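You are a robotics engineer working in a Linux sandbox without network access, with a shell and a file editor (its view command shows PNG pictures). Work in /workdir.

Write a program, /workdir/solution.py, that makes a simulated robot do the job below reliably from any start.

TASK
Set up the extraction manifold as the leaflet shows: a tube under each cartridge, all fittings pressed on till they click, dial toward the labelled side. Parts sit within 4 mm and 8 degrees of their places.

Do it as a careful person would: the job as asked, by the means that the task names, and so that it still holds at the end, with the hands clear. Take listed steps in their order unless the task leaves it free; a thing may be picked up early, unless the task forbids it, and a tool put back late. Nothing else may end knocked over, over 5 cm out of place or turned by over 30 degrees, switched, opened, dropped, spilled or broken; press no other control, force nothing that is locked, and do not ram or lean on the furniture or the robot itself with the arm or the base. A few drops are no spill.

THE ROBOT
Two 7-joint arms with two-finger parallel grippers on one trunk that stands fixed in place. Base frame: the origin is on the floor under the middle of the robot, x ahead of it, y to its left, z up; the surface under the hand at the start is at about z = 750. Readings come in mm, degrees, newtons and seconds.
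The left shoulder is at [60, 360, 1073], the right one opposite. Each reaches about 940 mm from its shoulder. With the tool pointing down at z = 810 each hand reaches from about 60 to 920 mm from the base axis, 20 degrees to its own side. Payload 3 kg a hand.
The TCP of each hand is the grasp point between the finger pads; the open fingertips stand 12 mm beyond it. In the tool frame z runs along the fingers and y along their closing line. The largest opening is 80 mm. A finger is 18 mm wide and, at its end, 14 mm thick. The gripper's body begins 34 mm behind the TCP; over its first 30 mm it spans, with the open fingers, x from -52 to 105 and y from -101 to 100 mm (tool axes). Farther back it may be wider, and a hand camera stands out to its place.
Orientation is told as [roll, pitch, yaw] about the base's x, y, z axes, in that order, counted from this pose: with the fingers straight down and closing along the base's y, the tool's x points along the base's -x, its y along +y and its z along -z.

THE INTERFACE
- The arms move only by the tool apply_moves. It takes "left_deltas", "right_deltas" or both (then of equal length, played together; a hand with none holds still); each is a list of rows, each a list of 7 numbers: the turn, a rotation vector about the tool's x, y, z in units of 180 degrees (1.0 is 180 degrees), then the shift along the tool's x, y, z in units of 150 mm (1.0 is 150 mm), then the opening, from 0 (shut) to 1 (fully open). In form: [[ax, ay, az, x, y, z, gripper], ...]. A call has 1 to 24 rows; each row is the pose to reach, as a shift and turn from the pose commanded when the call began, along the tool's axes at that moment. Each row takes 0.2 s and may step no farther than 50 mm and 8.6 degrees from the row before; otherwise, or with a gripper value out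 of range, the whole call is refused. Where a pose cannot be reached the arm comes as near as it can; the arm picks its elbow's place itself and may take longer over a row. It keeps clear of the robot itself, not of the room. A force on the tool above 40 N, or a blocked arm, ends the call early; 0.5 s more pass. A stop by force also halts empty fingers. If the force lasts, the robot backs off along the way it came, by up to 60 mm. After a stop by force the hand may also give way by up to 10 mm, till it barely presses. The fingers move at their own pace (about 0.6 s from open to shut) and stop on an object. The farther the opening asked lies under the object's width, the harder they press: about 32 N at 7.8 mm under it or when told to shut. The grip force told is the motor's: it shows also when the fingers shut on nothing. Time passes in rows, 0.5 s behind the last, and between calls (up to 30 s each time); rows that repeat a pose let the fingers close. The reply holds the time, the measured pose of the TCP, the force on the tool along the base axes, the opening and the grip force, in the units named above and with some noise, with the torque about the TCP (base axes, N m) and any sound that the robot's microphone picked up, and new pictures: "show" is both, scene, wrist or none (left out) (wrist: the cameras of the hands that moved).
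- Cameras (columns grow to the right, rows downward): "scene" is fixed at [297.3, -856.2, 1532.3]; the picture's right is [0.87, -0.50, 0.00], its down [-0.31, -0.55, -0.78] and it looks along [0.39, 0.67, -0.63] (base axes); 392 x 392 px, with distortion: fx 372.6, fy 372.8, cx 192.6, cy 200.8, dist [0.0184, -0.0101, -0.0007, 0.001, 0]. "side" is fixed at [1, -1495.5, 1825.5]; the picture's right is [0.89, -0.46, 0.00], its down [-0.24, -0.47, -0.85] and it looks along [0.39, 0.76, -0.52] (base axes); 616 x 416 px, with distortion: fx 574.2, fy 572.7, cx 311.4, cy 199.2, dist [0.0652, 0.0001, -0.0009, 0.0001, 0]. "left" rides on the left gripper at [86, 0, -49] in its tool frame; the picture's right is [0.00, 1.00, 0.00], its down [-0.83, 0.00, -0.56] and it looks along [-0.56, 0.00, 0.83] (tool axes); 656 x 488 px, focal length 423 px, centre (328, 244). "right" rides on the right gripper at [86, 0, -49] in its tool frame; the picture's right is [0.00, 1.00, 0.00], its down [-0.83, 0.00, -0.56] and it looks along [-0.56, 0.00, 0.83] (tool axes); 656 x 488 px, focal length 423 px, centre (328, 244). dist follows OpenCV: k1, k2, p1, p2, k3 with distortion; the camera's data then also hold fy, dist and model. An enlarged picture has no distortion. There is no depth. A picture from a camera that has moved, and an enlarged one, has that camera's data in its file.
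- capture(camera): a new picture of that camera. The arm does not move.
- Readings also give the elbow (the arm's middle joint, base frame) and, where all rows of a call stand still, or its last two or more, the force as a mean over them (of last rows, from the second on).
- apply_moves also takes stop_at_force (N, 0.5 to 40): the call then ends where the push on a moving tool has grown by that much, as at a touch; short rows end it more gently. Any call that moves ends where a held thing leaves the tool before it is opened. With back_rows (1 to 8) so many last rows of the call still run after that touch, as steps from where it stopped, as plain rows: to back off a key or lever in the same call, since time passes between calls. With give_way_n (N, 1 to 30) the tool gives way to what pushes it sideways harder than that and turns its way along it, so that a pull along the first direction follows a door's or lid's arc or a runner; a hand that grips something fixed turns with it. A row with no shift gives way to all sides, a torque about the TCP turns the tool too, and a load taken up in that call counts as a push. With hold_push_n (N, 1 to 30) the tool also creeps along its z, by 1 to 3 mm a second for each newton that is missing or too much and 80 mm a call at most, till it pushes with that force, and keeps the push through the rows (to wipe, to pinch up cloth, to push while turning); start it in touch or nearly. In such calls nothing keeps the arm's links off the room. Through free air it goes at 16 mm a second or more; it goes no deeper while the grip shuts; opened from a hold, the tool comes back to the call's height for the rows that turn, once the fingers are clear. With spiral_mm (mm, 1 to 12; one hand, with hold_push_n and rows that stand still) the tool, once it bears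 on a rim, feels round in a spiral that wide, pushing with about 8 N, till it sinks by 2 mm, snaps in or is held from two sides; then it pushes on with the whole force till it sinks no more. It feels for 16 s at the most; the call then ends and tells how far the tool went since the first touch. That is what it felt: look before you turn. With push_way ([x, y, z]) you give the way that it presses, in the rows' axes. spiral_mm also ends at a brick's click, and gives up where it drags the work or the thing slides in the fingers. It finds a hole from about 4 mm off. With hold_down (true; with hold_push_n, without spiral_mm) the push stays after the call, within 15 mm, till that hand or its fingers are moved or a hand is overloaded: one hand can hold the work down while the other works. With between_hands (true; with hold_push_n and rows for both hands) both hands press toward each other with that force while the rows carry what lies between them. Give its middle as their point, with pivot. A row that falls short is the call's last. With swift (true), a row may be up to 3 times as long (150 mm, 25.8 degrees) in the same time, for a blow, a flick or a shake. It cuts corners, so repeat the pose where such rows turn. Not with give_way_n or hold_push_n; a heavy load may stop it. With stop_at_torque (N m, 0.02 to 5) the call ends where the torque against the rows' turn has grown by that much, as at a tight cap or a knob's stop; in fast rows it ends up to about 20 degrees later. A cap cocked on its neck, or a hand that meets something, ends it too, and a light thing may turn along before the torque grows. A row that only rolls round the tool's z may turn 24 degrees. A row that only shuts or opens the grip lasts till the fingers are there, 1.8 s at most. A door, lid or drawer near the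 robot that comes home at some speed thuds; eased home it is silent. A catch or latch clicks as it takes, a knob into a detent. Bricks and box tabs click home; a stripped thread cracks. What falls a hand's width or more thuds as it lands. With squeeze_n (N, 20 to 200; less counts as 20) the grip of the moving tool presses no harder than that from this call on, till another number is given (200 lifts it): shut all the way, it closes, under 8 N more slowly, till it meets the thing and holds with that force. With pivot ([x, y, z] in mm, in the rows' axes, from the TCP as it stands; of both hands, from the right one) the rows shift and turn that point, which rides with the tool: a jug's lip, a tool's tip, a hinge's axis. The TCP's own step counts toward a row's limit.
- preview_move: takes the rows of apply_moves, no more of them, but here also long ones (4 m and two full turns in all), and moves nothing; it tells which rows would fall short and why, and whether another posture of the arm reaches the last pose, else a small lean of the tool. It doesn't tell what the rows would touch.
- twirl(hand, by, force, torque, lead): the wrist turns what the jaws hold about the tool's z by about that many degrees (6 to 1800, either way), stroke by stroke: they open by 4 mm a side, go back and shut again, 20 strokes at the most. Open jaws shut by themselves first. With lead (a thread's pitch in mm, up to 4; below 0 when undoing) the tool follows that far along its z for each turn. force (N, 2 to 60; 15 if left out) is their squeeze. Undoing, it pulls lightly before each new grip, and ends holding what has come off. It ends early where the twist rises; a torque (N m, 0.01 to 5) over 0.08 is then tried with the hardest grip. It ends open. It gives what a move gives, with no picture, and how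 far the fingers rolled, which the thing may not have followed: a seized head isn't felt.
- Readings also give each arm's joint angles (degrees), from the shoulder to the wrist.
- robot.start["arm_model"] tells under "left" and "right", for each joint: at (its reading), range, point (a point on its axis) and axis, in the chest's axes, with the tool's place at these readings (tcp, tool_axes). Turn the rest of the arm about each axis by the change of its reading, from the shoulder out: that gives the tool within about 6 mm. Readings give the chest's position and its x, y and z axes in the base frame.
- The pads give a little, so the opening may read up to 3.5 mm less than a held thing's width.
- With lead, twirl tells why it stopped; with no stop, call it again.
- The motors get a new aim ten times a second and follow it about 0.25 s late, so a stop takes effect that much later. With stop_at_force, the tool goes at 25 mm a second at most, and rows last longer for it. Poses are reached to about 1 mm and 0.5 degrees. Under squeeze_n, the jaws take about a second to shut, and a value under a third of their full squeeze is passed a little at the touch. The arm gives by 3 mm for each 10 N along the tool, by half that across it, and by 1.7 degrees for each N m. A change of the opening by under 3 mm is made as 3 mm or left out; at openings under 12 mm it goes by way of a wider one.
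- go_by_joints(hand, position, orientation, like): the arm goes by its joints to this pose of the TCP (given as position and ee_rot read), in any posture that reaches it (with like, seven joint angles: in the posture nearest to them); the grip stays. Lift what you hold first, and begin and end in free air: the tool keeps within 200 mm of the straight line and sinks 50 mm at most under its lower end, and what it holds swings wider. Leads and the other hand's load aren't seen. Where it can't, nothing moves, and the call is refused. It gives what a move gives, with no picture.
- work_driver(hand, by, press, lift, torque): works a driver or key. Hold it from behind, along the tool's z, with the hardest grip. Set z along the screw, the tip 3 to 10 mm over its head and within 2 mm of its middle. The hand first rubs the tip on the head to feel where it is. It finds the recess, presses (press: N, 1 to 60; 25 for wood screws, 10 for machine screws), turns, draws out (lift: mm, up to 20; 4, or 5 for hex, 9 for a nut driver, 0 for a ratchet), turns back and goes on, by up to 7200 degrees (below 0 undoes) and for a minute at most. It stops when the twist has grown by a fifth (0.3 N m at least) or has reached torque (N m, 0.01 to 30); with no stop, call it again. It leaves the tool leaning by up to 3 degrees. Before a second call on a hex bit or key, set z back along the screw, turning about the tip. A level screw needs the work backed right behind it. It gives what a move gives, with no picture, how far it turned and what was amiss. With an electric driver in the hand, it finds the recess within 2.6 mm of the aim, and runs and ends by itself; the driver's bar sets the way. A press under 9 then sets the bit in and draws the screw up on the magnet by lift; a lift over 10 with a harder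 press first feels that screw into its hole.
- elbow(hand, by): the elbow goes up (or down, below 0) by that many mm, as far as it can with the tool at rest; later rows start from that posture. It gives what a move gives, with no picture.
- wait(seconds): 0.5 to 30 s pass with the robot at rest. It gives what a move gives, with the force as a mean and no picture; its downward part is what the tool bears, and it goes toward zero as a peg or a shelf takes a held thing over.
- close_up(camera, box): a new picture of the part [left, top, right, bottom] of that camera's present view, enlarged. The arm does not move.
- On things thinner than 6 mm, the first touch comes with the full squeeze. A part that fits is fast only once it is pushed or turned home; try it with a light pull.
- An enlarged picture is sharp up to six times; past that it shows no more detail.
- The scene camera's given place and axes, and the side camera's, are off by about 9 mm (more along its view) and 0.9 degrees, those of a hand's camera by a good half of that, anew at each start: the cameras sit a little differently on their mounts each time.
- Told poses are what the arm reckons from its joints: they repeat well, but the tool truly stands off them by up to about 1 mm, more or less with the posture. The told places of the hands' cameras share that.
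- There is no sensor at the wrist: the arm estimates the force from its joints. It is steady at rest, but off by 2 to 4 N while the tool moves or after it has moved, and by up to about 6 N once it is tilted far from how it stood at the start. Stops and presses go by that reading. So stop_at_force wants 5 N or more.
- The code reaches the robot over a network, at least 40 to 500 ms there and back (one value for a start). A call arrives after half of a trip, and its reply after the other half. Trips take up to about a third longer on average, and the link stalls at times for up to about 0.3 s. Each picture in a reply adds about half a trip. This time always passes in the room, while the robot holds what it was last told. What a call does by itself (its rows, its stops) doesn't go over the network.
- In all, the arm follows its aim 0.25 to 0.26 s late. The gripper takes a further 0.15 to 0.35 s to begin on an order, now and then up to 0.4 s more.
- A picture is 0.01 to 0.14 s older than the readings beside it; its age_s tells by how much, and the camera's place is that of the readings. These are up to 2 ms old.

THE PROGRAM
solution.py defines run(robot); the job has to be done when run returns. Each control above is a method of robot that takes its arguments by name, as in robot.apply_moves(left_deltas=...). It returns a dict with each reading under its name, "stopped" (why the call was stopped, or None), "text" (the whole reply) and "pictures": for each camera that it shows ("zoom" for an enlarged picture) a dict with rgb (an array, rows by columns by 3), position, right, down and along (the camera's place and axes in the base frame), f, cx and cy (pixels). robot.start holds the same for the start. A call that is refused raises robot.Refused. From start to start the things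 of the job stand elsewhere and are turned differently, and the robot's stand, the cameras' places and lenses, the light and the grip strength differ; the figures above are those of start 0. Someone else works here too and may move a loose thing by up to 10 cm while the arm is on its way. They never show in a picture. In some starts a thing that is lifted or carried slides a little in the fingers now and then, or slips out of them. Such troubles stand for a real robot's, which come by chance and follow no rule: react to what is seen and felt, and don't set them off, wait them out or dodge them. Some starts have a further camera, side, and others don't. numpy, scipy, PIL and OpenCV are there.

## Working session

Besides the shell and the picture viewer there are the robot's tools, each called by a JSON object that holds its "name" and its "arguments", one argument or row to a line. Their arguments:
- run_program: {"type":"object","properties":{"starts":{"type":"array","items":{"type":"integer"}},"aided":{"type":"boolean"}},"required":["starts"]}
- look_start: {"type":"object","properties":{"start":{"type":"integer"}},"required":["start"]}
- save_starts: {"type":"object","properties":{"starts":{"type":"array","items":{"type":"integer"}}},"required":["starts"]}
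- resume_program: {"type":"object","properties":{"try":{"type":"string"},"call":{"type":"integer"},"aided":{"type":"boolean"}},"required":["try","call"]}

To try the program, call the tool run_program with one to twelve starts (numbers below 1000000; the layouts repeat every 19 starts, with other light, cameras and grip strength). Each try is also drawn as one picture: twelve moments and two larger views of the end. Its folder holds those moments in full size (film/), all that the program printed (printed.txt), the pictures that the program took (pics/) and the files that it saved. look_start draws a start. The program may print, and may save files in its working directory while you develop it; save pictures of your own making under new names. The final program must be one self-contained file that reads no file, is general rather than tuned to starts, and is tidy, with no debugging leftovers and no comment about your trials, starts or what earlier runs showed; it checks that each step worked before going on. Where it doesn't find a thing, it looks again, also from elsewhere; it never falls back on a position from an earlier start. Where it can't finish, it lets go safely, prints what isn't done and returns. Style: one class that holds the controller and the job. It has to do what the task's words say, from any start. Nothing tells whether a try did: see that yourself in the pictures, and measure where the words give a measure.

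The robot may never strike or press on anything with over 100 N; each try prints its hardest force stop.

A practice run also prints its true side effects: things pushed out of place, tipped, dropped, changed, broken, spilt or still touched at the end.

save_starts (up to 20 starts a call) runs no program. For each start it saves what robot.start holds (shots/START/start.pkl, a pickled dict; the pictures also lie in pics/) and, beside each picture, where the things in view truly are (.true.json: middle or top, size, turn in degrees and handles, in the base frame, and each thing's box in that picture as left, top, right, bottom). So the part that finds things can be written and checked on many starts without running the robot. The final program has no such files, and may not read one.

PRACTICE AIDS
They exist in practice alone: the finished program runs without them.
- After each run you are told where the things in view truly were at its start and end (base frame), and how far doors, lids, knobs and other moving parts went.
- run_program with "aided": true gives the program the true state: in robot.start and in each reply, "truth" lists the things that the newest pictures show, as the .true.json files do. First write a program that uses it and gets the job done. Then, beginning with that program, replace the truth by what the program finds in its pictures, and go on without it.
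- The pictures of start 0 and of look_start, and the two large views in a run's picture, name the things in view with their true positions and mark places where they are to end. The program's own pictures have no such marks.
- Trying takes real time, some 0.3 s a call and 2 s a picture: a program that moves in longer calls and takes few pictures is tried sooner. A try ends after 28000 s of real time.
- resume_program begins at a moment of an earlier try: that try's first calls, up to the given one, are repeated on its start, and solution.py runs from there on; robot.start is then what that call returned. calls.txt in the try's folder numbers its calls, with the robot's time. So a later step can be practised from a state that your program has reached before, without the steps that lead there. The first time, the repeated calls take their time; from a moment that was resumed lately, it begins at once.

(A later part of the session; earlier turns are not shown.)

{"name": "run_program", "arguments": {
  "starts": [165,167,168,169,170,171,172,173,174,175,176,177]
}}

```text
start 165: the program ran to its end; ended at 1188 s after 658 calls; force stops 0; side effects: none; picture: runs/028_start165/film.png
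truly, at the start (base frame, mm): glass manifold tank middle [674.0, -219.0, 811.0], turned -88.0 degrees; white tube carrier middle [588.0, -498.0, 805.0], turned -94.0 degrees; white manifold lid middle [703.0, -505.0, 775.0], turned -94.0 degrees; amber test tube middle [696.0, 194.0, 804.0], turned -90.0 degrees; amber test tube middle [696.0, 152.0, 804.0], turned -90.0 degrees; amber test tube middle [696.0, 110.0, 804.0], turned -90.0 degrees; amber test tube middle [696.0, 68.0, 804.0], turned -90.0 degrees; amber test tube middle [696.0, 26.0, 804.0], turned -90.0 degrees; blue stopcock middle [512.0, -98.0, 755.0], turned 178.0 degrees; green sorbent cartridge middle [508.0, -195.0, 759.0], turned -97.0 degrees; blue stopcock middle [498.0, -10.0, 755.0], turned 47.0 degrees; green sorbent cartridge middle [499.0, 83.0, 759.0], turned -106.0 degrees; blue stopcock middle [479.0, -63.0, 755.0], turned 24.0 degrees; green sorbent cartridge middle [630.0, 110.0, 792.0], turned -90.0 degrees; blue stopcock middle [485.0, 168.0, 755.0], turned 28.0 degrees; green sorbent cartridge middle [630.0, 68.0, 792.0], turned -90.0 degrees
truly, at the end (base frame, mm): glass manifold tank middle [675.0, -219.0, 811.0], turned -88.0 degrees; white tube carrier middle [675.0, -231.0, 809.0], turned -88.0 degrees; white manifold lid middle [676.0, -229.0, 885.0], turned -88.0 degrees; amber test tube middle [677.0, -285.0, 812.0], turned -43.0 degrees; amber test tube middle [676.0, -257.0, 812.0], turned -43.0 degrees; amber test tube middle [675.0, -207.0, 812.0], turned -135.0 degrees; amber test tube middle [674.0, -178.0, 812.0], turned -73.0 degrees; amber test tube middle [673.0, -150.0, 812.0], turned -74.0 degrees; blue stopcock middle [671.0, -176.0, 902.0],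 turned -86.0 degrees; green sorbent cartridge middle [677.0, -254.0, 950.0], turned -136.0 degrees; blue stopcock middle [673.0, -254.0, 902.0], turned -86.0 degrees; green sorbent cartridge middle [675.0, -204.0, 950.0], turned -103.0 degrees; blue stopcock middle [672.0, -204.0, 902.0], turned -87.0 degrees; green sorbent cartridge middle [678.0, -282.0, 950.0], turned -43.0 degrees; blue stopcock middle [674.0, -282.0, 902.0], turned -85.0 degrees; green sorbent cartridge middle [674.0, -176.0, 950.0], turned -103.0 degrees
TROUBLE step 0 call 28 the stopcock was missed
DONE t1188

start 167: the program ran to its end; ended at 1340 s after 665 calls; force stops 0; side effects: none; picture: runs/028_start167/film.png
truly, at the start (base frame, mm): glass manifold tank middle [624.0, -101.0, 811.0], turned -96.0 degrees; white tube carrier middle [533.0, -401.0, 805.0], turned -81.0 degrees; white manifold lid middle [646.0, -382.0, 775.0], turned -81.0 degrees; amber test tube middle [646.0, 294.0, 804.0], turned -90.0 degrees; amber test tube middle [646.0, 252.0, 804.0], turned -90.0 degrees; amber test tube middle [646.0, 210.0, 804.0], turned -90.0 degrees; amber test tube middle [646.0, 168.0, 804.0], turned -90.0 degrees; amber test tube middle [646.0, 126.0, 804.0], turned -90.0 degrees; blue stopcock middle [505.0, -28.0, 755.0], turned -38.0 degrees; green sorbent cartridge middle [400.0, 271.0, 757.0], turned 103.0 degrees; blue stopcock middle [412.0, 93.0, 755.0], turned -15.0 degrees; green sorbent cartridge middle [582.0, 360.0, 759.0], turned -21.0 degrees; blue stopcock middle [443.0, -81.0, 755.0], turned 155.0 degrees; green sorbent cartridge middle [580.0, 210.0, 792.0], turned -90.0 degrees; blue stopcock middle [510.0, -200.0, 755.0],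 turned 63.0 degrees; green sorbent cartridge middle [580.0, 168.0, 792.0], turned -90.0 degrees
truly, at the end (base frame, mm): glass manifold tank middle [625.0, -101.0, 811.0], turned -96.0 degrees; white tube carrier middle [625.0, -113.0, 809.0], turned -97.0 degrees; white manifold lid middle [625.0, -113.0, 885.0], turned -96.0 degrees; amber test tube middle [619.0, -166.0, 812.0], turned -111.0 degrees; amber test tube middle [622.0, -137.0, 812.0], turned -141.0 degrees; amber test tube middle [628.0, -87.0, 812.0], turned -111.0 degrees; amber test tube middle [631.0, -60.0, 812.0], turned -96.0 degrees; amber test tube middle [633.0, -32.0, 812.0], turned -97.0 degrees; blue stopcock middle [624.0, -88.0, 902.0], turned -92.0 degrees; green sorbent cartridge middle [627.0, -88.0, 950.0], turned -153.0 degrees; blue stopcock middle [618.0, -138.0, 902.0], turned -94.0 degrees; green sorbent cartridge middle [622.0, -138.0, 950.0], turned 57.0 degrees; blue stopcock middle [615.0, -165.0, 902.0], turned -97.0 degrees; green sorbent cartridge middle [618.0, -166.0, 950.0], turned -171.0 degrees; blue stopcock middle [630.0, -32.0, 902.0], turned -96.0 degrees; green sorbent cartridge middle [630.0, -60.0, 950.0], turned -120.0 degrees
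TROUBLE step 10 call 324 a thing has slipped out of the jaws
TROUBLE step 18 call 592 a thing has slipped out of the jaws
DONE t1340

start 168: the program ran to its end; ended at 1205 s after 619 calls; force stops 0; side effects: none; picture: runs/028_start168/film.png
truly, at the start (base frame, mm): glass manifold tank middle [620.0, -250.0, 811.0], turned -90.0 degrees; white tube carrier middle [525.0, -578.0, 805.0], turned -70.0 degrees; white manifold lid middle [634.0, -539.0, 775.0], turned -70.0 degrees; amber test tube middle [646.0, 144.0, 804.0], turned -90.0 degrees; amber test tube middle [646.0, 102.0, 804.0], turned -90.0 degrees; amber test tube middle [646.0, 60.0, 804.0], turned -90.0 degrees; amber test tube middle [646.0, 18.0, 804.0], turned -90.0 degrees; amber test tube middle [646.0, -24.0, 804.0], turned -90.0 degrees; blue stopcock middle [504.0, -122.0, 755.0], turned -171.0 degrees; green sorbent cartridge middle [466.0, -177.0, 759.0], turned 13.0 degrees; blue stopcock middle [504.0, 213.0, 755.0], turned -5.0 degrees; green sorbent cartridge middle [437.0, -89.0, 759.0], turned -114.0 degrees; blue stopcock middle [603.0, -111.0, 755.0], turned -81.0 degrees; green sorbent cartridge middle [580.0, 60.0, 792.0], turned -90.0 degrees; blue stopcock middle [451.0, -296.0, 755.0], turned 11.0 degrees; green sorbent cartridge middle [580.0, 18.0, 792.0], turned -90.0 degrees
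truly, at the end (base frame, mm): glass manifold tank middle [620.0, -250.0, 811.0], turned -90.0 degrees; white tube carrier middle [621.0, -262.0, 809.0], turned -90.0 degrees; white manifold lid middle [621.0, -260.0, 885.0], turned -90.0 degrees; amber test tube middle [621.0, -315.0, 812.0], turned -90.0 degrees; amber test tube middle [620.0, -287.0, 812.0], turned -90.0 degrees; amber test tube middle [621.0, -237.0, 812.0], turned -90.0 degrees; amber test tube middle [621.0, -210.0, 812.0], turned -75.0 degrees; amber test tube middle [621.0, -181.0, 812.0], turned -75.0 degrees; blue stopcock middle [618.0, -285.0, 902.0], turned -92.0 degrees; green sorbent cartridge middle [621.0, -235.0, 950.0], turned 108.0 degrees; blue stopcock middle [618.0, -313.0, 902.0], turned -88.0 degrees; green sorbent cartridge middle [621.0, -285.0, 950.0], turned 72.0 degrees; blue stopcock middle [618.0, -179.0, 903.0], turned -89.0 degrees; green sorbent cartridge middle [621.0, -313.0, 950.0], turned -60.0 degrees; blue stopcock middle [618.0, -207.0, 902.0], turned -92.0 degrees; green sorbent cartridge middle [621.0, -207.0, 950.0], turned -93.0 degrees
DONE t1204

start 169: the program ran to its end; ended at 1005 s after 569 calls; force stops 0; side effects: none; picture: runs/028_start169/film.png
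truly, at the start (base frame, mm): glass manifold tank middle [718.0, -231.0, 811.0], turned -92.0 degrees; white tube carrier middle [620.0, -553.0, 805.0], turned -89.0 degrees; white manifold lid middle [735.0, -551.0, 775.0], turned -89.0 degrees; amber test tube middle [746.0, 144.0, 804.0], turned -90.0 degrees; amber test tube middle [746.0, 102.0, 804.0], turned -90.0 degrees; amber test tube middle [746.0, 60.0, 804.0], turned -90.0 degrees; amber test tube middle [746.0, 18.0, 804.0], turned -90.0 degrees; amber test tube middle [746.0, -24.0, 804.0], turned -90.0 degrees; blue stopcock middle [694.0, 226.0, 755.0], turned 2.0 degrees; green sorbent cartridge middle [535.0, 138.0, 759.0], turned -80.0 degrees; blue stopcock middle [532.0, -78.0, 755.0], turned 128.0 degrees; green sorbent cartridge middle [592.0, -213.0, 759.0], turned 24.0 degrees; blue stopcock middle [590.0, 199.0, 755.0], turned 89.0 degrees; green sorbent cartridge middle [680.0, 60.0, 792.0], turned -90.0 degrees; blue stopcock middle [528.0, 56.0, 755.0], turned -56.0 degrees; green sorbent cartridge middle [680.0, 18.0, 792.0], turned -90.0 degrees
truly, at the end (base frame, mm): glass manifold tank middle [718.0, -231.0, 811.0], turned -92.0 degrees; white tube carrier middle [718.0, -244.0, 809.0], turned -91.0 degrees; white manifold lid middle [719.0, -242.0, 885.0], turned -92.0 degrees; amber test tube middle [716.0, -297.0, 812.0], turned -62.0 degrees; amber test tube middle [717.0, -269.0, 812.0], turned -61.0 degrees; amber test tube middle [719.0, -218.0, 812.0], turned 134.0 degrees; amber test tube middle [720.0, -191.0, 812.0], turned -77.0 degrees; amber test tube middle [720.0, -163.0, 812.0], turned -76.0 degrees; blue stopcock middle [714.0, -295.0, 903.0], turned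 -92.0 degrees; green sorbent cartridge middle [718.0, -267.0, 950.0], turned 43.0 degrees; blue stopcock middle [716.0, -217.0, 902.0], turned -92.0 degrees; green sorbent cartridge middle [718.0, -294.0, 950.0], turned -168.0 degrees; blue stopcock middle [715.0, -267.0, 902.0], turned -91.0 degrees; green sorbent cartridge middle [720.0, -217.0, 950.0], turned -63.0 degrees; blue stopcock middle [718.0, -161.0, 902.0], turned -92.0 degrees; green sorbent cartridge middle [721.0, -189.0, 950.0], turned -93.0 degrees
DONE t1005

start 170: the program ran to its end; ended at 1365 s after 827 calls; force stops 0; side effects: spe gauge on the floor; picture: runs/028_start170/film.png
truly, at the start (base frame, mm): glass manifold tank middle [773.0, -207.0, 811.0], turned -89.0 degrees; white tube carrier middle [687.0, -484.0, 805.0], turned -89.0 degrees; white manifold lid middle [802.0, -482.0, 775.0], turned -89.0 degrees; amber test tube middle [796.0, 194.0, 804.0], turned -90.0 degrees; amber test tube middle [796.0, 152.0, 804.0], turned -90.0 degrees; amber test tube middle [796.0, 110.0, 804.0], turned -90.0 degrees; amber test tube middle [796.0, 68.0, 804.0], turned -90.0 degrees; amber test tube middle [796.0, 26.0, 804.0], turned -90.0 degrees; blue stopcock middle [592.0, 147.0, 755.0], turned -9.0 degrees; green sorbent cartridge middle [737.0, 288.0, 759.0], turned -162.0 degrees; blue stopcock middle [567.0, 257.0, 755.0], turned -176.0 degrees; green sorbent cartridge middle [672.0, -82.0, 759.0], turned -165.0 degrees; blue stopcock middle [579.0, -42.0, 755.0], turned 52.0 degrees; green sorbent cartridge middle [730.0, 110.0, 792.0], turned -90.0 degrees; blue stopcock middle [670.0, -153.0, 755.0], turned -46.0 degrees; green sorbent cartridge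 middle [730.0, 68.0, 792.0], turned -90.0 degrees
truly, at the end (base frame, mm): glass manifold tank middle [747.0, -213.0, 811.0], turned -89.0 degrees; white tube carrier middle [747.0, -224.0, 809.0], turned -89.0 degrees; white manifold lid middle [748.0, -225.0, 885.0], turned -89.0 degrees; amber test tube middle [748.0, -278.0, 812.0], turned -75.0 degrees; amber test tube middle [747.0, -250.0, 812.0], turned -74.0 degrees; amber test tube middle [747.0, -200.0, 812.0], turned 164.0 degrees; amber test tube middle [746.0, -172.0, 812.0], turned -45.0 degrees; amber test tube middle [746.0, -144.0, 812.0], turned -59.0 degrees; blue stopcock middle [744.0, -172.0, 903.0], turned -89.0 degrees; green sorbent cartridge middle [749.0, -249.0, 950.0], turned 133.0 degrees; blue stopcock middle [745.0, -200.0, 903.0], turned -88.0 degrees; green sorbent cartridge middle [748.0, -200.0, 950.0], turned 60.0 degrees; blue stopcock middle [746.0, -277.0, 902.0], turned -91.0 degrees; green sorbent cartridge middle [749.0, -277.0, 950.0], turned -63.0 degrees; blue stopcock middle [744.0, -143.0, 903.0], turned -90.0 degrees; green sorbent cartridge middle [748.0, -171.0, 950.0], turned -75.0 degrees
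TROUBLE step 6 call 217 no lid can be reached
TROUBLE step 12 call 512 the plug does not go in
TROUBLE step 18 call 700 no gauge is to be seen
TROUBLE step 18 call 716 no gauge is to be seen
TROUBLE step 18 call 734 no gauge is to be seen
TROUBLE step 18 call 752 no gauge is to be seen
TROUBLE step 18 call 770 no gauge is to be seen
TROUBLE step 18 call 788 no gauge is to be seen
TROUBLE step 18 call 806 no gauge is to be seen
TROUBLE step 18 call 824 no gauge is to be seen
FAILED gave up step 18 t1365

start 171: the program ran to its end; ended at 1355 s after 687 calls; force stops 0; side effects: none; picture: runs/028_start171/film.png
truly, at the start (base frame, mm): glass manifold tank middle [772.0, -186.0, 811.0], turned -94.0 degrees; white tube carrier middle [681.0, -486.0, 805.0], turned -93.0 degrees; white manifold lid middle [796.0, -493.0, 775.0], turned -93.0 degrees; amber test tube middle [796.0, 194.0, 804.0], turned -90.0 degrees; amber test tube middle [796.0, 152.0, 804.0], turned -90.0 degrees; amber test tube middle [796.0, 110.0, 804.0], turned -90.0 degrees; amber test tube middle [796.0, 68.0, 804.0], turned -90.0 degrees; amber test tube middle [796.0, 26.0, 804.0], turned -90.0 degrees; blue stopcock middle [662.0, 274.0, 755.0], turned 30.0 degrees; green sorbent cartridge middle [587.0, -226.0, 759.0], turned -54.0 degrees; blue stopcock middle [595.0, 26.0, 755.0], turned -19.0 degrees; green sorbent cartridge middle [587.0, 83.0, 759.0], turned -179.0 degrees; blue stopcock middle [622.0, 159.0, 755.0], turned 12.0 degrees; green sorbent cartridge middle [730.0, 110.0, 792.0], turned -90.0 degrees; blue stopcock middle [637.0, -125.0, 755.0], turned 107.0 degrees; green sorbent cartridge middle [730.0, 68.0, 792.0], turned -90.0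 degrees
truly, at the end (base frame, mm): glass manifold tank middle [744.0, -191.0, 811.0], turned -93.0 degrees; white tube carrier middle [745.0, -202.0, 809.0], turned -93.0 degrees; white manifold lid middle [744.0, -201.0, 885.0], turned -93.0 degrees; amber test tube middle [742.0, -256.0, 812.0], turned -59.0 degrees; amber test tube middle [743.0, -228.0, 812.0], turned -78.0 degrees; amber test tube middle [746.0, -176.0, 812.0], turned 162.0 degrees; amber test tube middle [748.0, -150.0, 812.0], turned -47.0 degrees; amber test tube middle [749.0, -121.0, 812.0], turned -63.0 degrees; blue stopcock middle [738.0, -254.0, 902.0], turned -91.0 degrees; green sorbent cartridge middle [746.0, -176.0, 950.0], turned -141.0 degrees; blue stopcock middle [744.0, -148.0, 903.0], turned -95.0 degrees; green sorbent cartridge middle [743.0, -226.0, 950.0], turned 70.0 degrees; blue stopcock middle [739.0, -226.0, 902.0], turned -94.0 degrees; green sorbent cartridge middle [740.0, -254.0, 950.0], turned -92.0 degrees; blue stopcock middle [745.0, -120.0, 902.0], turned -90.0 degrees; green sorbent cartridge middle [747.0, -148.0, 950.0], turned -80.0 degrees
DONE t1355

start 172: the program ran to its end; ended at 1088 s after 685 calls; force stops 0; side effects: none; picture: runs/028_start172/film.png
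truly, at the start (base frame, mm): glass manifold tank middle [770.0, -300.0, 811.0], turned -90.0 degrees; white tube carrier middle [680.0, -619.0, 805.0], turned -84.0 degrees; white manifold lid middle [794.0, -607.0, 775.0], turned -84.0 degrees; amber test tube middle [796.0, 94.0, 804.0], turned -90.0 degrees; amber test tube middle [796.0, 52.0, 804.0], turned -90.0 degrees; amber test tube middle [796.0, 10.0, 804.0], turned -90.0 degrees; amber test tube middle [796.0, -32.0, 804.0], turned -90.0 degrees; amber test tube middle [796.0, -74.0, 804.0], turned -90.0 degrees; blue stopcock middle [776.0, -164.0, 755.0], turned -29.0 degrees; green sorbent cartridge middle [589.0, 161.0, 759.0], turned -40.0 degrees; blue stopcock middle [600.0, 80.0, 755.0], turned 15.0 degrees; green sorbent cartridge middle [587.0, -7.0, 759.0], turned -35.0 degrees; blue stopcock middle [667.0, -304.0, 755.0], turned 167.0 degrees; green sorbent cartridge middle [730.0, 10.0, 792.0], turned -90.0 degrees; blue stopcock middle [686.0, 143.0, 755.0], turned -101.0 degrees; green sorbent cartridge middle [730.0, -32.0, 792.0], turned -90.0 degrees
truly, at the end (base frame, mm): glass manifold tank middle [759.0, -302.0, 811.0], turned -90.0 degrees; white tube carrier middle [760.0, -315.0, 809.0], turned -90.0 degrees; white manifold lid middle [760.0, -313.0, 885.0], turned -90.0 degrees; amber test tube middle [760.0, -368.0, 812.0], turned -31.0 degrees; amber test tube middle [759.0, -340.0, 812.0], turned -60.0 degrees; amber test tube middle [759.0, -290.0, 812.0], turned 149.0 degrees; amber test tube middle [760.0, -262.0, 812.0], turned -45.0 degrees; amber test tube middle [760.0, -234.0, 812.0], turned -75.0 degrees; blue stopcock middle [757.0, -232.0, 902.0],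 turned -90.0 degrees; green sorbent cartridge middle [760.0, -337.0, 950.0], turned -136.0 degrees; blue stopcock middle [757.0, -338.0, 903.0], turned -88.0 degrees; green sorbent cartridge middle [760.0, -288.0, 950.0], turned -95.0 degrees; blue stopcock middle [757.0, -260.0, 902.0], turned -89.0 degrees; green sorbent cartridge middle [760.0, -366.0, 950.0], turned -61.0 degrees; blue stopcock middle [757.0, -366.0, 902.0], turned -90.0 degrees; green sorbent cartridge middle [760.0, -260.0, 950.0], turned -107.0 degrees
TROUBLE step 11 call 457 the stopcock is not where it should be
DONE t1088

start 173: the program ran to its end; ended at 1163 s after 630 calls; force stops 0; side effects: none; picture: runs/028_start173/film.png
truly, at the start (base frame, mm): glass manifold tank middle [671.0, -225.0, 811.0], turned -91.0 degrees; white tube carrier middle [563.0, -502.0, 805.0], turned -88.0 degrees; white manifold lid middle [678.0, -498.0, 775.0], turned -88.0 degrees; amber test tube middle [696.0, 194.0, 804.0], turned -90.0 degrees; amber test tube middle [696.0, 152.0, 804.0], turned -90.0 degrees; amber test tube middle [696.0, 110.0, 804.0], turned -90.0 degrees; amber test tube middle [696.0, 68.0, 804.0], turned -90.0 degrees; amber test tube middle [696.0, 26.0, 804.0], turned -90.0 degrees; blue stopcock middle [669.0, 250.0, 755.0], turned 59.0 degrees; green sorbent cartridge middle [481.0, -72.0, 759.0], turned 6.0 degrees; blue stopcock middle [494.0, 2.0, 755.0], turned -118.0 degrees; green sorbent cartridge middle [480.0, -118.0, 759.0], turned 173.0 degrees; blue stopcock middle [521.0, -301.0, 755.0], turned -108.0 degrees; green sorbent cartridge middle [630.0, 110.0, 792.0], turned -90.0 degrees; blue stopcock middle [459.0, 131.0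, 755.0], turned -175.0 degrees; green sorbent cartridge middle [630.0, 68.0, 792.0], turned -90.0 degrees
truly, at the end (base frame, mm): glass manifold tank middle [672.0, -225.0, 811.0], turned -91.0 degrees; white tube carrier middle [673.0, -237.0, 809.0], turned -92.0 degrees; white manifold lid middle [673.0, -235.0, 885.0], turned -91.0 degrees; amber test tube middle [672.0, -290.0, 812.0], turned -46.0 degrees; amber test tube middle [673.0, -262.0, 812.0], turned -46.0 degrees; amber test tube middle [674.0, -212.0, 812.0], turned -138.0 degrees; amber test tube middle [676.0, -184.0, 812.0], turned -76.0 degrees; amber test tube middle [676.0, -156.0, 812.0], turned -77.0 degrees; blue stopcock middle [668.0, -288.0, 902.0], turned -91.0 degrees; green sorbent cartridge middle [673.0, -210.0, 950.0], turned -122.0 degrees; blue stopcock middle [670.0, -182.0, 902.0], turned -91.0 degrees; green sorbent cartridge middle [672.0, -260.0, 950.0], turned -89.0 degrees; blue stopcock middle [671.0, -155.0, 902.0], turned -90.0 degrees; green sorbent cartridge middle [671.0, -289.0, 950.0], turned -47.0 degrees; blue stopcock middle [669.0, -260.0, 903.0], turned -89.0 degrees; green sorbent cartridge middle [674.0, -183.0, 950.0], turned -108.0 degrees
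TROUBLE step 0 call 33 the plug is not where it should be
TROUBLE step 18 call 556 a thing has slipped out of the jaws
DONE t1162

start 174: the program ran to its end; ended at 1236 s after 645 calls; force stops 0; side effects: none; picture: runs/028_start174/film.png
truly, at the start (base frame, mm): glass manifold tank middle [666.0, -155.0, 811.0], turned -88.0 degrees; white tube carrier middle [577.0, -438.0, 805.0], turned -89.0 degrees; white manifold lid middle [692.0, -437.0, 775.0], turned -89.0 degrees; amber test tube middle [696.0, 244.0, 804.0], turned -90.0 degrees; amber test tube middle [696.0, 202.0, 804.0], turned -90.0 degrees; amber test tube middle [696.0, 160.0, 804.0], turned -90.0 degrees; amber test tube middle [696.0, 118.0, 804.0], turned -90.0 degrees; amber test tube middle [696.0, 76.0, 804.0], turned -90.0 degrees; blue stopcock middle [515.0, 240.0, 755.0], turned -2.0 degrees; green sorbent cartridge middle [464.0, 268.0, 759.0], turned 99.0 degrees; blue stopcock middle [553.0, -116.0, 755.0], turned 116.0 degrees; green sorbent cartridge middle [474.0, 129.0, 759.0], turned 50.0 degrees; blue stopcock middle [465.0, 29.0, 755.0], turned -19.0 degrees; green sorbent cartridge middle [630.0, 160.0, 792.0], turned -90.0 degrees; blue stopcock middle [511.0, -44.0, 755.0], turned 131.0 degrees; green sorbent cartridge middle [630.0, 118.0, 792.0], turned -90.0 degrees
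truly, at the end (base frame, mm): glass manifold tank middle [667.0, -155.0, 811.0], turned -88.0 degrees; white tube carrier middle [667.0, -167.0, 809.0], turned -88.0 degrees; white manifold lid middle [668.0, -165.0, 885.0], turned -88.0 degrees; amber test tube middle [669.0, -220.0, 812.0], turned -88.0 degrees; amber test tube middle [668.0, -193.0, 812.0], turned -58.0 degrees; amber test tube middle [667.0, -141.0, 812.0], turned -103.0 degrees; amber test tube middle [666.0, -113.0, 812.0], turned -88.0 degrees; amber test tube middle [665.0, -87.0, 812.0], turned -73.0 degrees; blue stopcock middle [667.0, -218.0, 903.0], turned -90.0 degrees; green sorbent cartridge middle [669.0, -190.0, 950.0], turned 91.0 degrees; blue stopcock middle [662.0, -84.0, 902.0], turned -92.0 degrees; green sorbent cartridge middle [667.0, -140.0, 950.0], turned 44.0 degrees; blue stopcock middle [663.0, -112.0, 902.0], turned -89.0 degrees; green sorbent cartridge middle [670.0, -217.0, 950.0], turned -47.0 degrees; blue stopcock middle [666.0, -190.0, 903.0], turned -88.0 degrees; green sorbent cartridge middle [666.0, -112.0, 950.0], turned -107.0 degrees
TROUBLE step 0 call 23 the plug is not where it should be
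DONE t1236

start 175: the program ran to its end; ended at 1103 s after 665 calls; force stops 0; side effects: none; picture: runs/028_start175/film.png
truly, at the start (base frame, mm): glass manifold tank middle [566.0, -205.0, 811.0], turned -90.0 degrees; white tube carrier middle [467.0, -526.0, 805.0], turned -93.0 degrees; white manifold lid middle [582.0, -532.0, 775.0], turned -93.0 degrees; amber test tube middle [596.0, 194.0, 804.0], turned -90.0 degrees; amber test tube middle [596.0, 152.0, 804.0], turned -90.0 degrees; amber test tube middle [596.0, 110.0, 804.0], turned -90.0 degrees; amber test tube middle [596.0, 68.0, 804.0], turned -90.0 degrees; amber test tube middle [596.0, 26.0, 804.0], turned -90.0 degrees; blue stopcock middle [385.0, 25.0, 755.0], turned 14.0 degrees; green sorbent cartridge middle [369.0, 78.0, 759.0], turned 30.0 degrees; blue stopcock middle [379.0, 143.0, 755.0], turned -44.0 degrees; green sorbent cartridge middle [443.0, 236.0, 759.0], turned -153.0 degrees; blue stopcock middle [418.0, -73.0, 755.0], turned 18.0 degrees; green sorbent cartridge middle [530.0, 110.0, 792.0], turned -90.0 degrees; blue stopcock middle [481.0, -91.0, 755.0], turned 164.0 degrees; green sorbent cartridge middle [530.0, 68.0, 792.0], turned -90.0 degrees
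truly, at the end (base frame, mm): glass manifold tank middle [566.0, -205.0, 811.0], turned -90.0 degrees; white tube carrier middle [567.0, -216.0, 809.0], turned -89.0 degrees; white manifold lid middle [567.0, -216.0, 885.0], turned -90.0 degrees; amber test tube middle [567.0, -269.0, 812.0], turned -89.0 degrees; amber test tube middle [567.0, -241.0, 812.0], turned -90.0 degrees; amber test tube middle [566.0, -191.0, 812.0], turned -90.0 degrees; amber test tube middle [566.0, -163.0, 812.0], turned -114.0 degrees; amber test tube middle [566.0, -136.0, 812.0], turned -75.0 degrees; blue stopcock middle [564.0, -269.0, 902.0], turned -90.0 degrees; green sorbent cartridge middle [567.0, -269.0, 950.0], turned 149.0 degrees; blue stopcock middle [564.0, -163.0, 902.0], turned -93.0 degrees; green sorbent cartridge middle [567.0, -241.0, 950.0], turned -3.0 degrees; blue stopcock middle [564.0, -241.0, 902.0], turned -94.0 degrees; green sorbent cartridge middle [567.0, -191.0, 950.0], turned -152.0 degrees; blue stopcock middle [564.0, -191.0, 902.0], turned -91.0 degrees; green sorbent cartridge middle [567.0, -163.0, 950.0], turned -109.0 degrees
TROUBLE step 7 call 162 the left arm does not get there
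TROUBLE step 7 call 181 the left arm does not get there
TROUBLE step 15 call 492 the cartridge is not where it should be
DONE t1103

start 176: the program ran to its end; ended at 1168 s after 698 calls; force stops 0; side effects: none; picture: runs/028_start176/film.png
truly, at the start (base frame, mm): glass manifold tank middle [617.0, -87.0, 811.0], turned -94.0 degrees; white tube carrier middle [525.0, -395.0, 805.0], turned -95.0 degrees; white manifold lid middle [639.0, -404.0, 775.0], turned -95.0 degrees; amber test tube middle [646.0, 294.0, 804.0], turned -90.0 degrees; amber test tube middle [646.0, 252.0, 804.0], turned -90.0 degrees; amber test tube middle [646.0, 210.0, 804.0], turned -90.0 degrees; amber test tube middle [646.0, 168.0, 804.0], turned -90.0 degrees; amber test tube middle [646.0, 126.0, 804.0], turned -90.0 degrees; blue stopcock middle [446.0, 257.0, 755.0], turned 95.0 degrees; green sorbent cartridge middle [607.0, 350.0, 759.0], turned -165.0 degrees; blue stopcock middle [395.0, 185.0, 755.0], turned 167.0 degrees; green sorbent cartridge middle [442.0, 87.0, 759.0], turned -49.0 degrees; blue stopcock middle [445.0, -15.0, 755.0], turned 14.0 degrees; green sorbent cartridge middle [580.0, 210.0, 792.0], turned -90.0 degrees; blue stopcock middle [465.0, 129.0, 755.0], turned -17.0 degrees; green sorbent cartridge middle [580.0, 168.0, 792.0], turned -90.0 degrees
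truly, at the end (base frame, mm): glass manifold tank middle [618.0, -87.0, 811.0], turned -94.0 degrees; white tube carrier middle [618.0, -98.0, 809.0], turned -94.0 degrees; white manifold lid middle [618.0, -99.0, 885.0], turned -94.0 degrees; amber test tube middle [614.0, -150.0, 812.0], turned -109.0 degrees; amber test tube middle [616.0, -122.0, 812.0], turned -139.0 degrees; amber test tube middle [620.0, -72.0, 812.0], turned -110.0 degrees; amber test tube middle [622.0, -46.0, 812.0], turned -95.0 degrees; amber test tube middle [625.0, -17.0, 812.0], turned -95.0 degrees; blue stopcock middle [613.0, -123.0, 902.0], turned -95.0 degrees; green sorbent cartridge middle [616.0, -123.0, 950.0], turned 141.0 degrees; blue stopcock middle [621.0, -18.0, 902.0], turned -91.0 degrees; green sorbent cartridge middle [620.0, -74.0, 950.0], turned 116.0 degrees; blue stopcock middle [619.0, -45.0, 902.0], turned -94.0 degrees; green sorbent cartridge middle [615.0, -152.0, 950.0], turned -171.0 degrees; blue stopcock middle [617.0, -73.0, 902.0], turned -93.0 degrees; green sorbent cartridge middle [622.0, -46.0, 950.0], turned -111.0 degrees
TROUBLE step 8 call 194 the stopcock is not where it should be
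TROUBLE step 9 call 281 a thing has slipped out of the jaws
TROUBLE step 18 call 631 the gauge is not where it should be
DONE t1168

start 177: the program ran to its end; ended at 1037 s after 558 calls; force stops 0; side effects: none; picture: runs/028_start177/film.png
truly, at the start (base frame, mm): glass manifold tank middle [623.0, -220.0, 811.0], turned -94.0 degrees; white tube carrier middle [516.0, -510.0, 805.0], turned -90.0 degrees; white manifold lid middle [631.0, -509.0, 775.0], turned -90.0 degrees; amber test tube middle [646.0, 194.0, 804.0], turned -90.0 degrees; amber test tube middle [646.0, 152.0, 804.0], turned -90.0 degrees; amber test tube middle [646.0, 110.0, 804.0], turned -90.0 degrees; amber test tube middle [646.0, 68.0, 804.0], turned -90.0 degrees; amber test tube middle [646.0, 26.0, 804.0], turned -90.0 degrees; blue stopcock middle [424.0, 232.0, 755.0], turned -141.0 degrees; green sorbent cartridge middle [626.0, 273.0, 759.0], turned 165.0 degrees; blue stopcock middle [493.0, 262.0, 755.0], turned 131.0 degrees; green sorbent cartridge middle [439.0, -203.0, 759.0], turned -167.0 degrees; blue stopcock middle [436.0, 160.0, 755.0], turned -20.0 degrees; green sorbent cartridge middle [580.0, 110.0, 792.0], turned -90.0 degrees; blue stopcock middle [553.0, 272.0, 755.0], turned -88.0 degrees; green sorbent cartridge middle [580.0, 68.0, 792.0], turned -90.0 degrees
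truly, at the end (base frame, mm): glass manifold tank middle [623.0, -220.0, 811.0], turned -94.0 degrees; white tube carrier middle [623.0, -233.0, 809.0], turned -94.0 degrees; white manifold lid middle [623.0, -231.0, 885.0], turned -94.0 degrees; amber test tube middle [619.0, -287.0, 812.0], turned -77.0 degrees; amber test tube middle [621.0, -258.0, 812.0], turned -95.0 degrees; amber test tube middle [626.0, -208.0, 812.0], turned -110.0 degrees; amber test tube middle [627.0, -180.0, 812.0], turned -79.0 degrees; amber test tube middle [629.0, -153.0, 812.0], turned -79.0 degrees; blue stopcock middle [622.0, -206.0, 903.0], turned -94.0 degrees; green sorbent cartridge middle [621.0, -256.0, 950.0], turned 102.0 degrees; blue stopcock middle [618.0, -256.0, 902.0], turned -93.0 degrees; green sorbent cartridge middle [625.0, -206.0, 950.0], turned -160.0 degrees; blue stopcock middle [623.0, -178.0, 902.0], turned -93.0 degrees; green sorbent cartridge middle [619.0, -284.0, 950.0], turned -66.0 degrees; blue stopcock middle [616.0, -284.0, 902.0], turned -94.0 degrees; green sorbent cartridge middle [627.0, -179.0, 950.0], turned -112.0 degrees
TROUBLE step 15 call 409 the cartridge is not where it should be
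DONE t1037
```

```bash
cd /workdir; grep -n "MOVE\|TROUBLE\|found\|thud" runs/028_start170/log.txt | cut -c1-170 | head -70
```

```text
7:  found {'tube': 5, 'cartridge': 5, 'stopcock': 5, 'plug': 1, 'gauge': 1, 'rack': 1, 'tank': 1, 'lid': 1, 'carrier': 1}
8:MOVE call 16 t29 step 0: stopcock 4 right -136/46>-1/-44 to rack [0. 0. 5.] cost 2.6 
38:MOVE call 38 t57 step 0: cartridge 4 right -165/20>15/21 to rack [-27.8 -76.4   7.2] cost 3.1 
54:MOVE call 51 t85 step 0: tank right 91/0>91/0 to rack [  86.7 -207.1   -0. ] cost 0.1 
67:MOVE call 62 t103 step 0: carrier right 0/0>1/0 to tank [0. 0. 8.] cost 0.1 
87:MOVE call 79 t130 step 1: tube 1 right 60/-16>91/-16 to carrier [ 0. 81.  4.] cost 1.3 
103:MOVE call 94 t151 step 2: tube 2 right 45/-25>91/-25 to carrier [ 0. 53.  4.] cost 1.7 
120:MOVE call 110 t174 step 3: tube 3 right 30/-25>-74/-25 to carrier [ 0. 25.  4.] cost 5.2 
138:MOVE call 127 t198 step 4: tube 4 left -60/-8>-75/-8 to rack [134.3  42.    4. ] cost 1.3 
164:MOVE call 148 t229 step 4: tube 4 right 60/-16>91/-16 to carrier [  0. -25.   4.] cost 1.5 
183:MOVE call 166 t261 step 5: tube 5 left -60/-8>-75/-8 to rack [134.3  42.    4. ] cost 1.3 
209:MOVE call 187 t291 step 5: tube 5 right 60/-16>91/-16 to carrier [  0. -53.   4.] cost 1.5 
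227:MOVE call 204 t323 step 6: gauge 1 right -91/16>-150/16 to rack [134.3   2.   34. ] cost 4.6 
245:TROUBLE step 6 call 217 no lid can be reached
267:   #231 t383 r apply n4  p[576.1  43.2 845.4] F[1.  0.  0.3] o40.6 g0  {'heard': 'thud, thud, thud'}
268:TEXT ['heard: thud, thud, thud']
276:  found {'tube': 5, 'cartridge': 5, 'stopcock': 5, 'plug': 1, 'gauge': 0, 'rack': 1, 'tank': 1, 'lid': 1, 'carrier': 1}
277:MOVE call 246 t413 step 6: lid right 1/-0>1/-0 to tank [  0.   0. 113.] cost 0.1 
296:MOVE call 262 t435 step 7: stopcock 4 right 45/-0>151/0 to lid [ 0. 81. 20.] cost 0.2 
312:MOVE call 275 t458 step 8: stopcock 1 left -99/51>-33/-39 to rack [0. 0. 5.] cost 1.0 
336:MOVE call 292 t482 step 8: stopcock 1 left -33/-39>-39/-39 to rack [0. 0. 5.] cost 0.4 
342:MOVE call 296 t487 step 8: stopcock 1 left -35/-39>-33/-39 to rack [0. 0. 5.] cost 0.4 
355:MOVE call 306 t496 step 8: stopcock 1 right -14/-0>121/0 to lid [ 0. 53. 20.] cost 0.4 
374:MOVE call 322 t529 step 9: stopcock 5 left 94/51>-33/-39 to rack [0. 0. 5.] cost 1.2 
408:MOVE call 347 t562 step 9: stopcock 5 right -16/-0>121/0 to lid [ 0. 25. 20.] cost 0.6 
426:MOVE call 362 t594 step 10: stopcock 2 right 135/-0>75/0 to rack [-74.3 111.7   6. ] cost 1.3 
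440:MOVE call 374 t616 step 10: stopcock 2 left -106/51>-33/-39 to rack [0. 0. 5.] cost 1.0 
468:MOVE call 395 t647 step 10: stopcock 2 right -15/-0>121/0 to lid [  0. -25.  20.] cost 0.5 
489:MOVE call 412 t682 step 11: stopcock 3 right 142/-0>82/0 to rack [-76.9  67.2   6. ] cost 1.1 
500:MOVE call 422 t700 step 11: stopcock 3 left -98/51>-34/-39 to rack [0. 0. 5.] cost 1.0 
528:MOVE call 443 t731 step 11: stopcock 3 right -2/-0>136/0 to lid [  0. -53.  20.] cost 0.6 
549:MOVE call 460 t764 step 12: plug 1 right -2/-0>-2/0 to rack [-79.5  61.8   6. ] cost 3.3 
560:MOVE call 470 t783 step 12: plug 1 left -91/52>-30/-38 to rack [0. 0. 5.] cost 1.7 
593:MOVE call 495 t835 step 12: plug 1 right 165/0>61/0 to lid [  0. -81.  20.] cost 0.7 
614:TROUBLE step 12 call 512 the plug does not go in
638:  found {'tube': 5, 'cartridge': 5, 'stopcock': 5, 'plug': 1, 'gauge': 0, 'rack': 1, 'tank': 1, 'lid': 1, 'carrier': 1}
639:MOVE call 540 t912 step 12: plug 1 right 0/0>75/0 to lid [  0. -81.  20.] cost 0.4 
655:MOVE call 553 t936 step 13: cartridge 1 right 45/-0>59/0 to stopcock 4 [ 0.  0. 29.] cost 0.1 
672:MOVE call 567 t960 step 14: cartridge 2 right 60/-8>75/-8 to stopcock 1 [ 0.  0. 29.] cost 0.4 
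690:MOVE call 582 t987 step 15: cartridge 4 left -163/51>-75/-35 to rack [68. 42.  4.] cost 1.3 
724:MOVE call 607 t1022 step 15: cartridge 4 right 45/0>76/-0 to stopcock 5 [ 0.  0. 29.] cost 0.3 
746:MOVE call 625 t1057 step 16: cartridge 5 left 18/-0>-102/-2 to rack [-69.2  52.9   7.2] cost 1.6 
762:MOVE call 639 t1084 step 16: cartridge 5 left -102/51>-75/-37 to rack [68. 42.  4.] cost 1.0 
793:MOVE call 663 t1114 step 16: cartridge 5 right 45/0>61/0 to stopcock 2 [ 0.  0. 29.] cost 0.3 
824:MOVE call 686 t1151 step 17: cartridge 3 right 60/-16>89/-15 to stopcock 3 [ 0.  0. 29.] cost 0.8 
841:TROUBLE step 18 call 700 no gauge is to be seen
851:  found {'tube': 5, 'cartridge': 5, 'stopcock': 5, 'plug': 1, 'gauge': 0, 'rack': 1, 'tank': 1, 'lid': 1, 'carrier': 1}
852:TROUBLE step 18 call 716 no gauge is to be seen
865:  found {'tube': 5, 'cartridge': 5, 'stopcock': 5, 'plug': 1, 'gauge': 0, 'rack': 1, 'tank': 1, 'lid': 1, 'carrier': 1}
866:TROUBLE step 18 call 734 no gauge is to be seen
879:  found {'tube': 5, 'cartridge': 5, 'stopcock': 5, 'plug': 1, 'gauge': 0, 'rack': 1, 'tank': 1, 'lid': 1, 'carrier': 1}
880:TROUBLE step 18 call 752 no gauge is to be seen
893:  found {'tube': 5, 'cartridge': 5, 'stopcock': 5, 'plug': 1, 'gauge': 0, 'rack': 1, 'tank': 1, 'lid': 1, 'carrier': 1}
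894:TROUBLE step 18 call 770 no gauge is to be seen
907:  found {'tube': 5, 'cartridge': 5, 'stopcock': 5, 'plug': 1, 'gauge': 0, 'rack': 1, 'tank': 1, 'lid': 1, 'carrier': 1}
908:TROUBLE step 18 call 788 no gauge is to be seen
921:  found {'tube': 5, 'cartridge': 5, 'stopcock': 5, 'plug': 1, 'gauge': 0, 'rack': 1, 'tank': 1, 'lid': 1, 'carrier': 1}
922:TROUBLE step 18 call 806 no gauge is to be seen
935:  found {'tube': 5, 'cartridge': 5, 'stopcock': 5, 'plug': 1, 'gauge': 0, 'rack': 1, 'tank': 1, 'lid': 1, 'carrier': 1}
936:TROUBLE step 18 call 824 no gauge is to be seen
```

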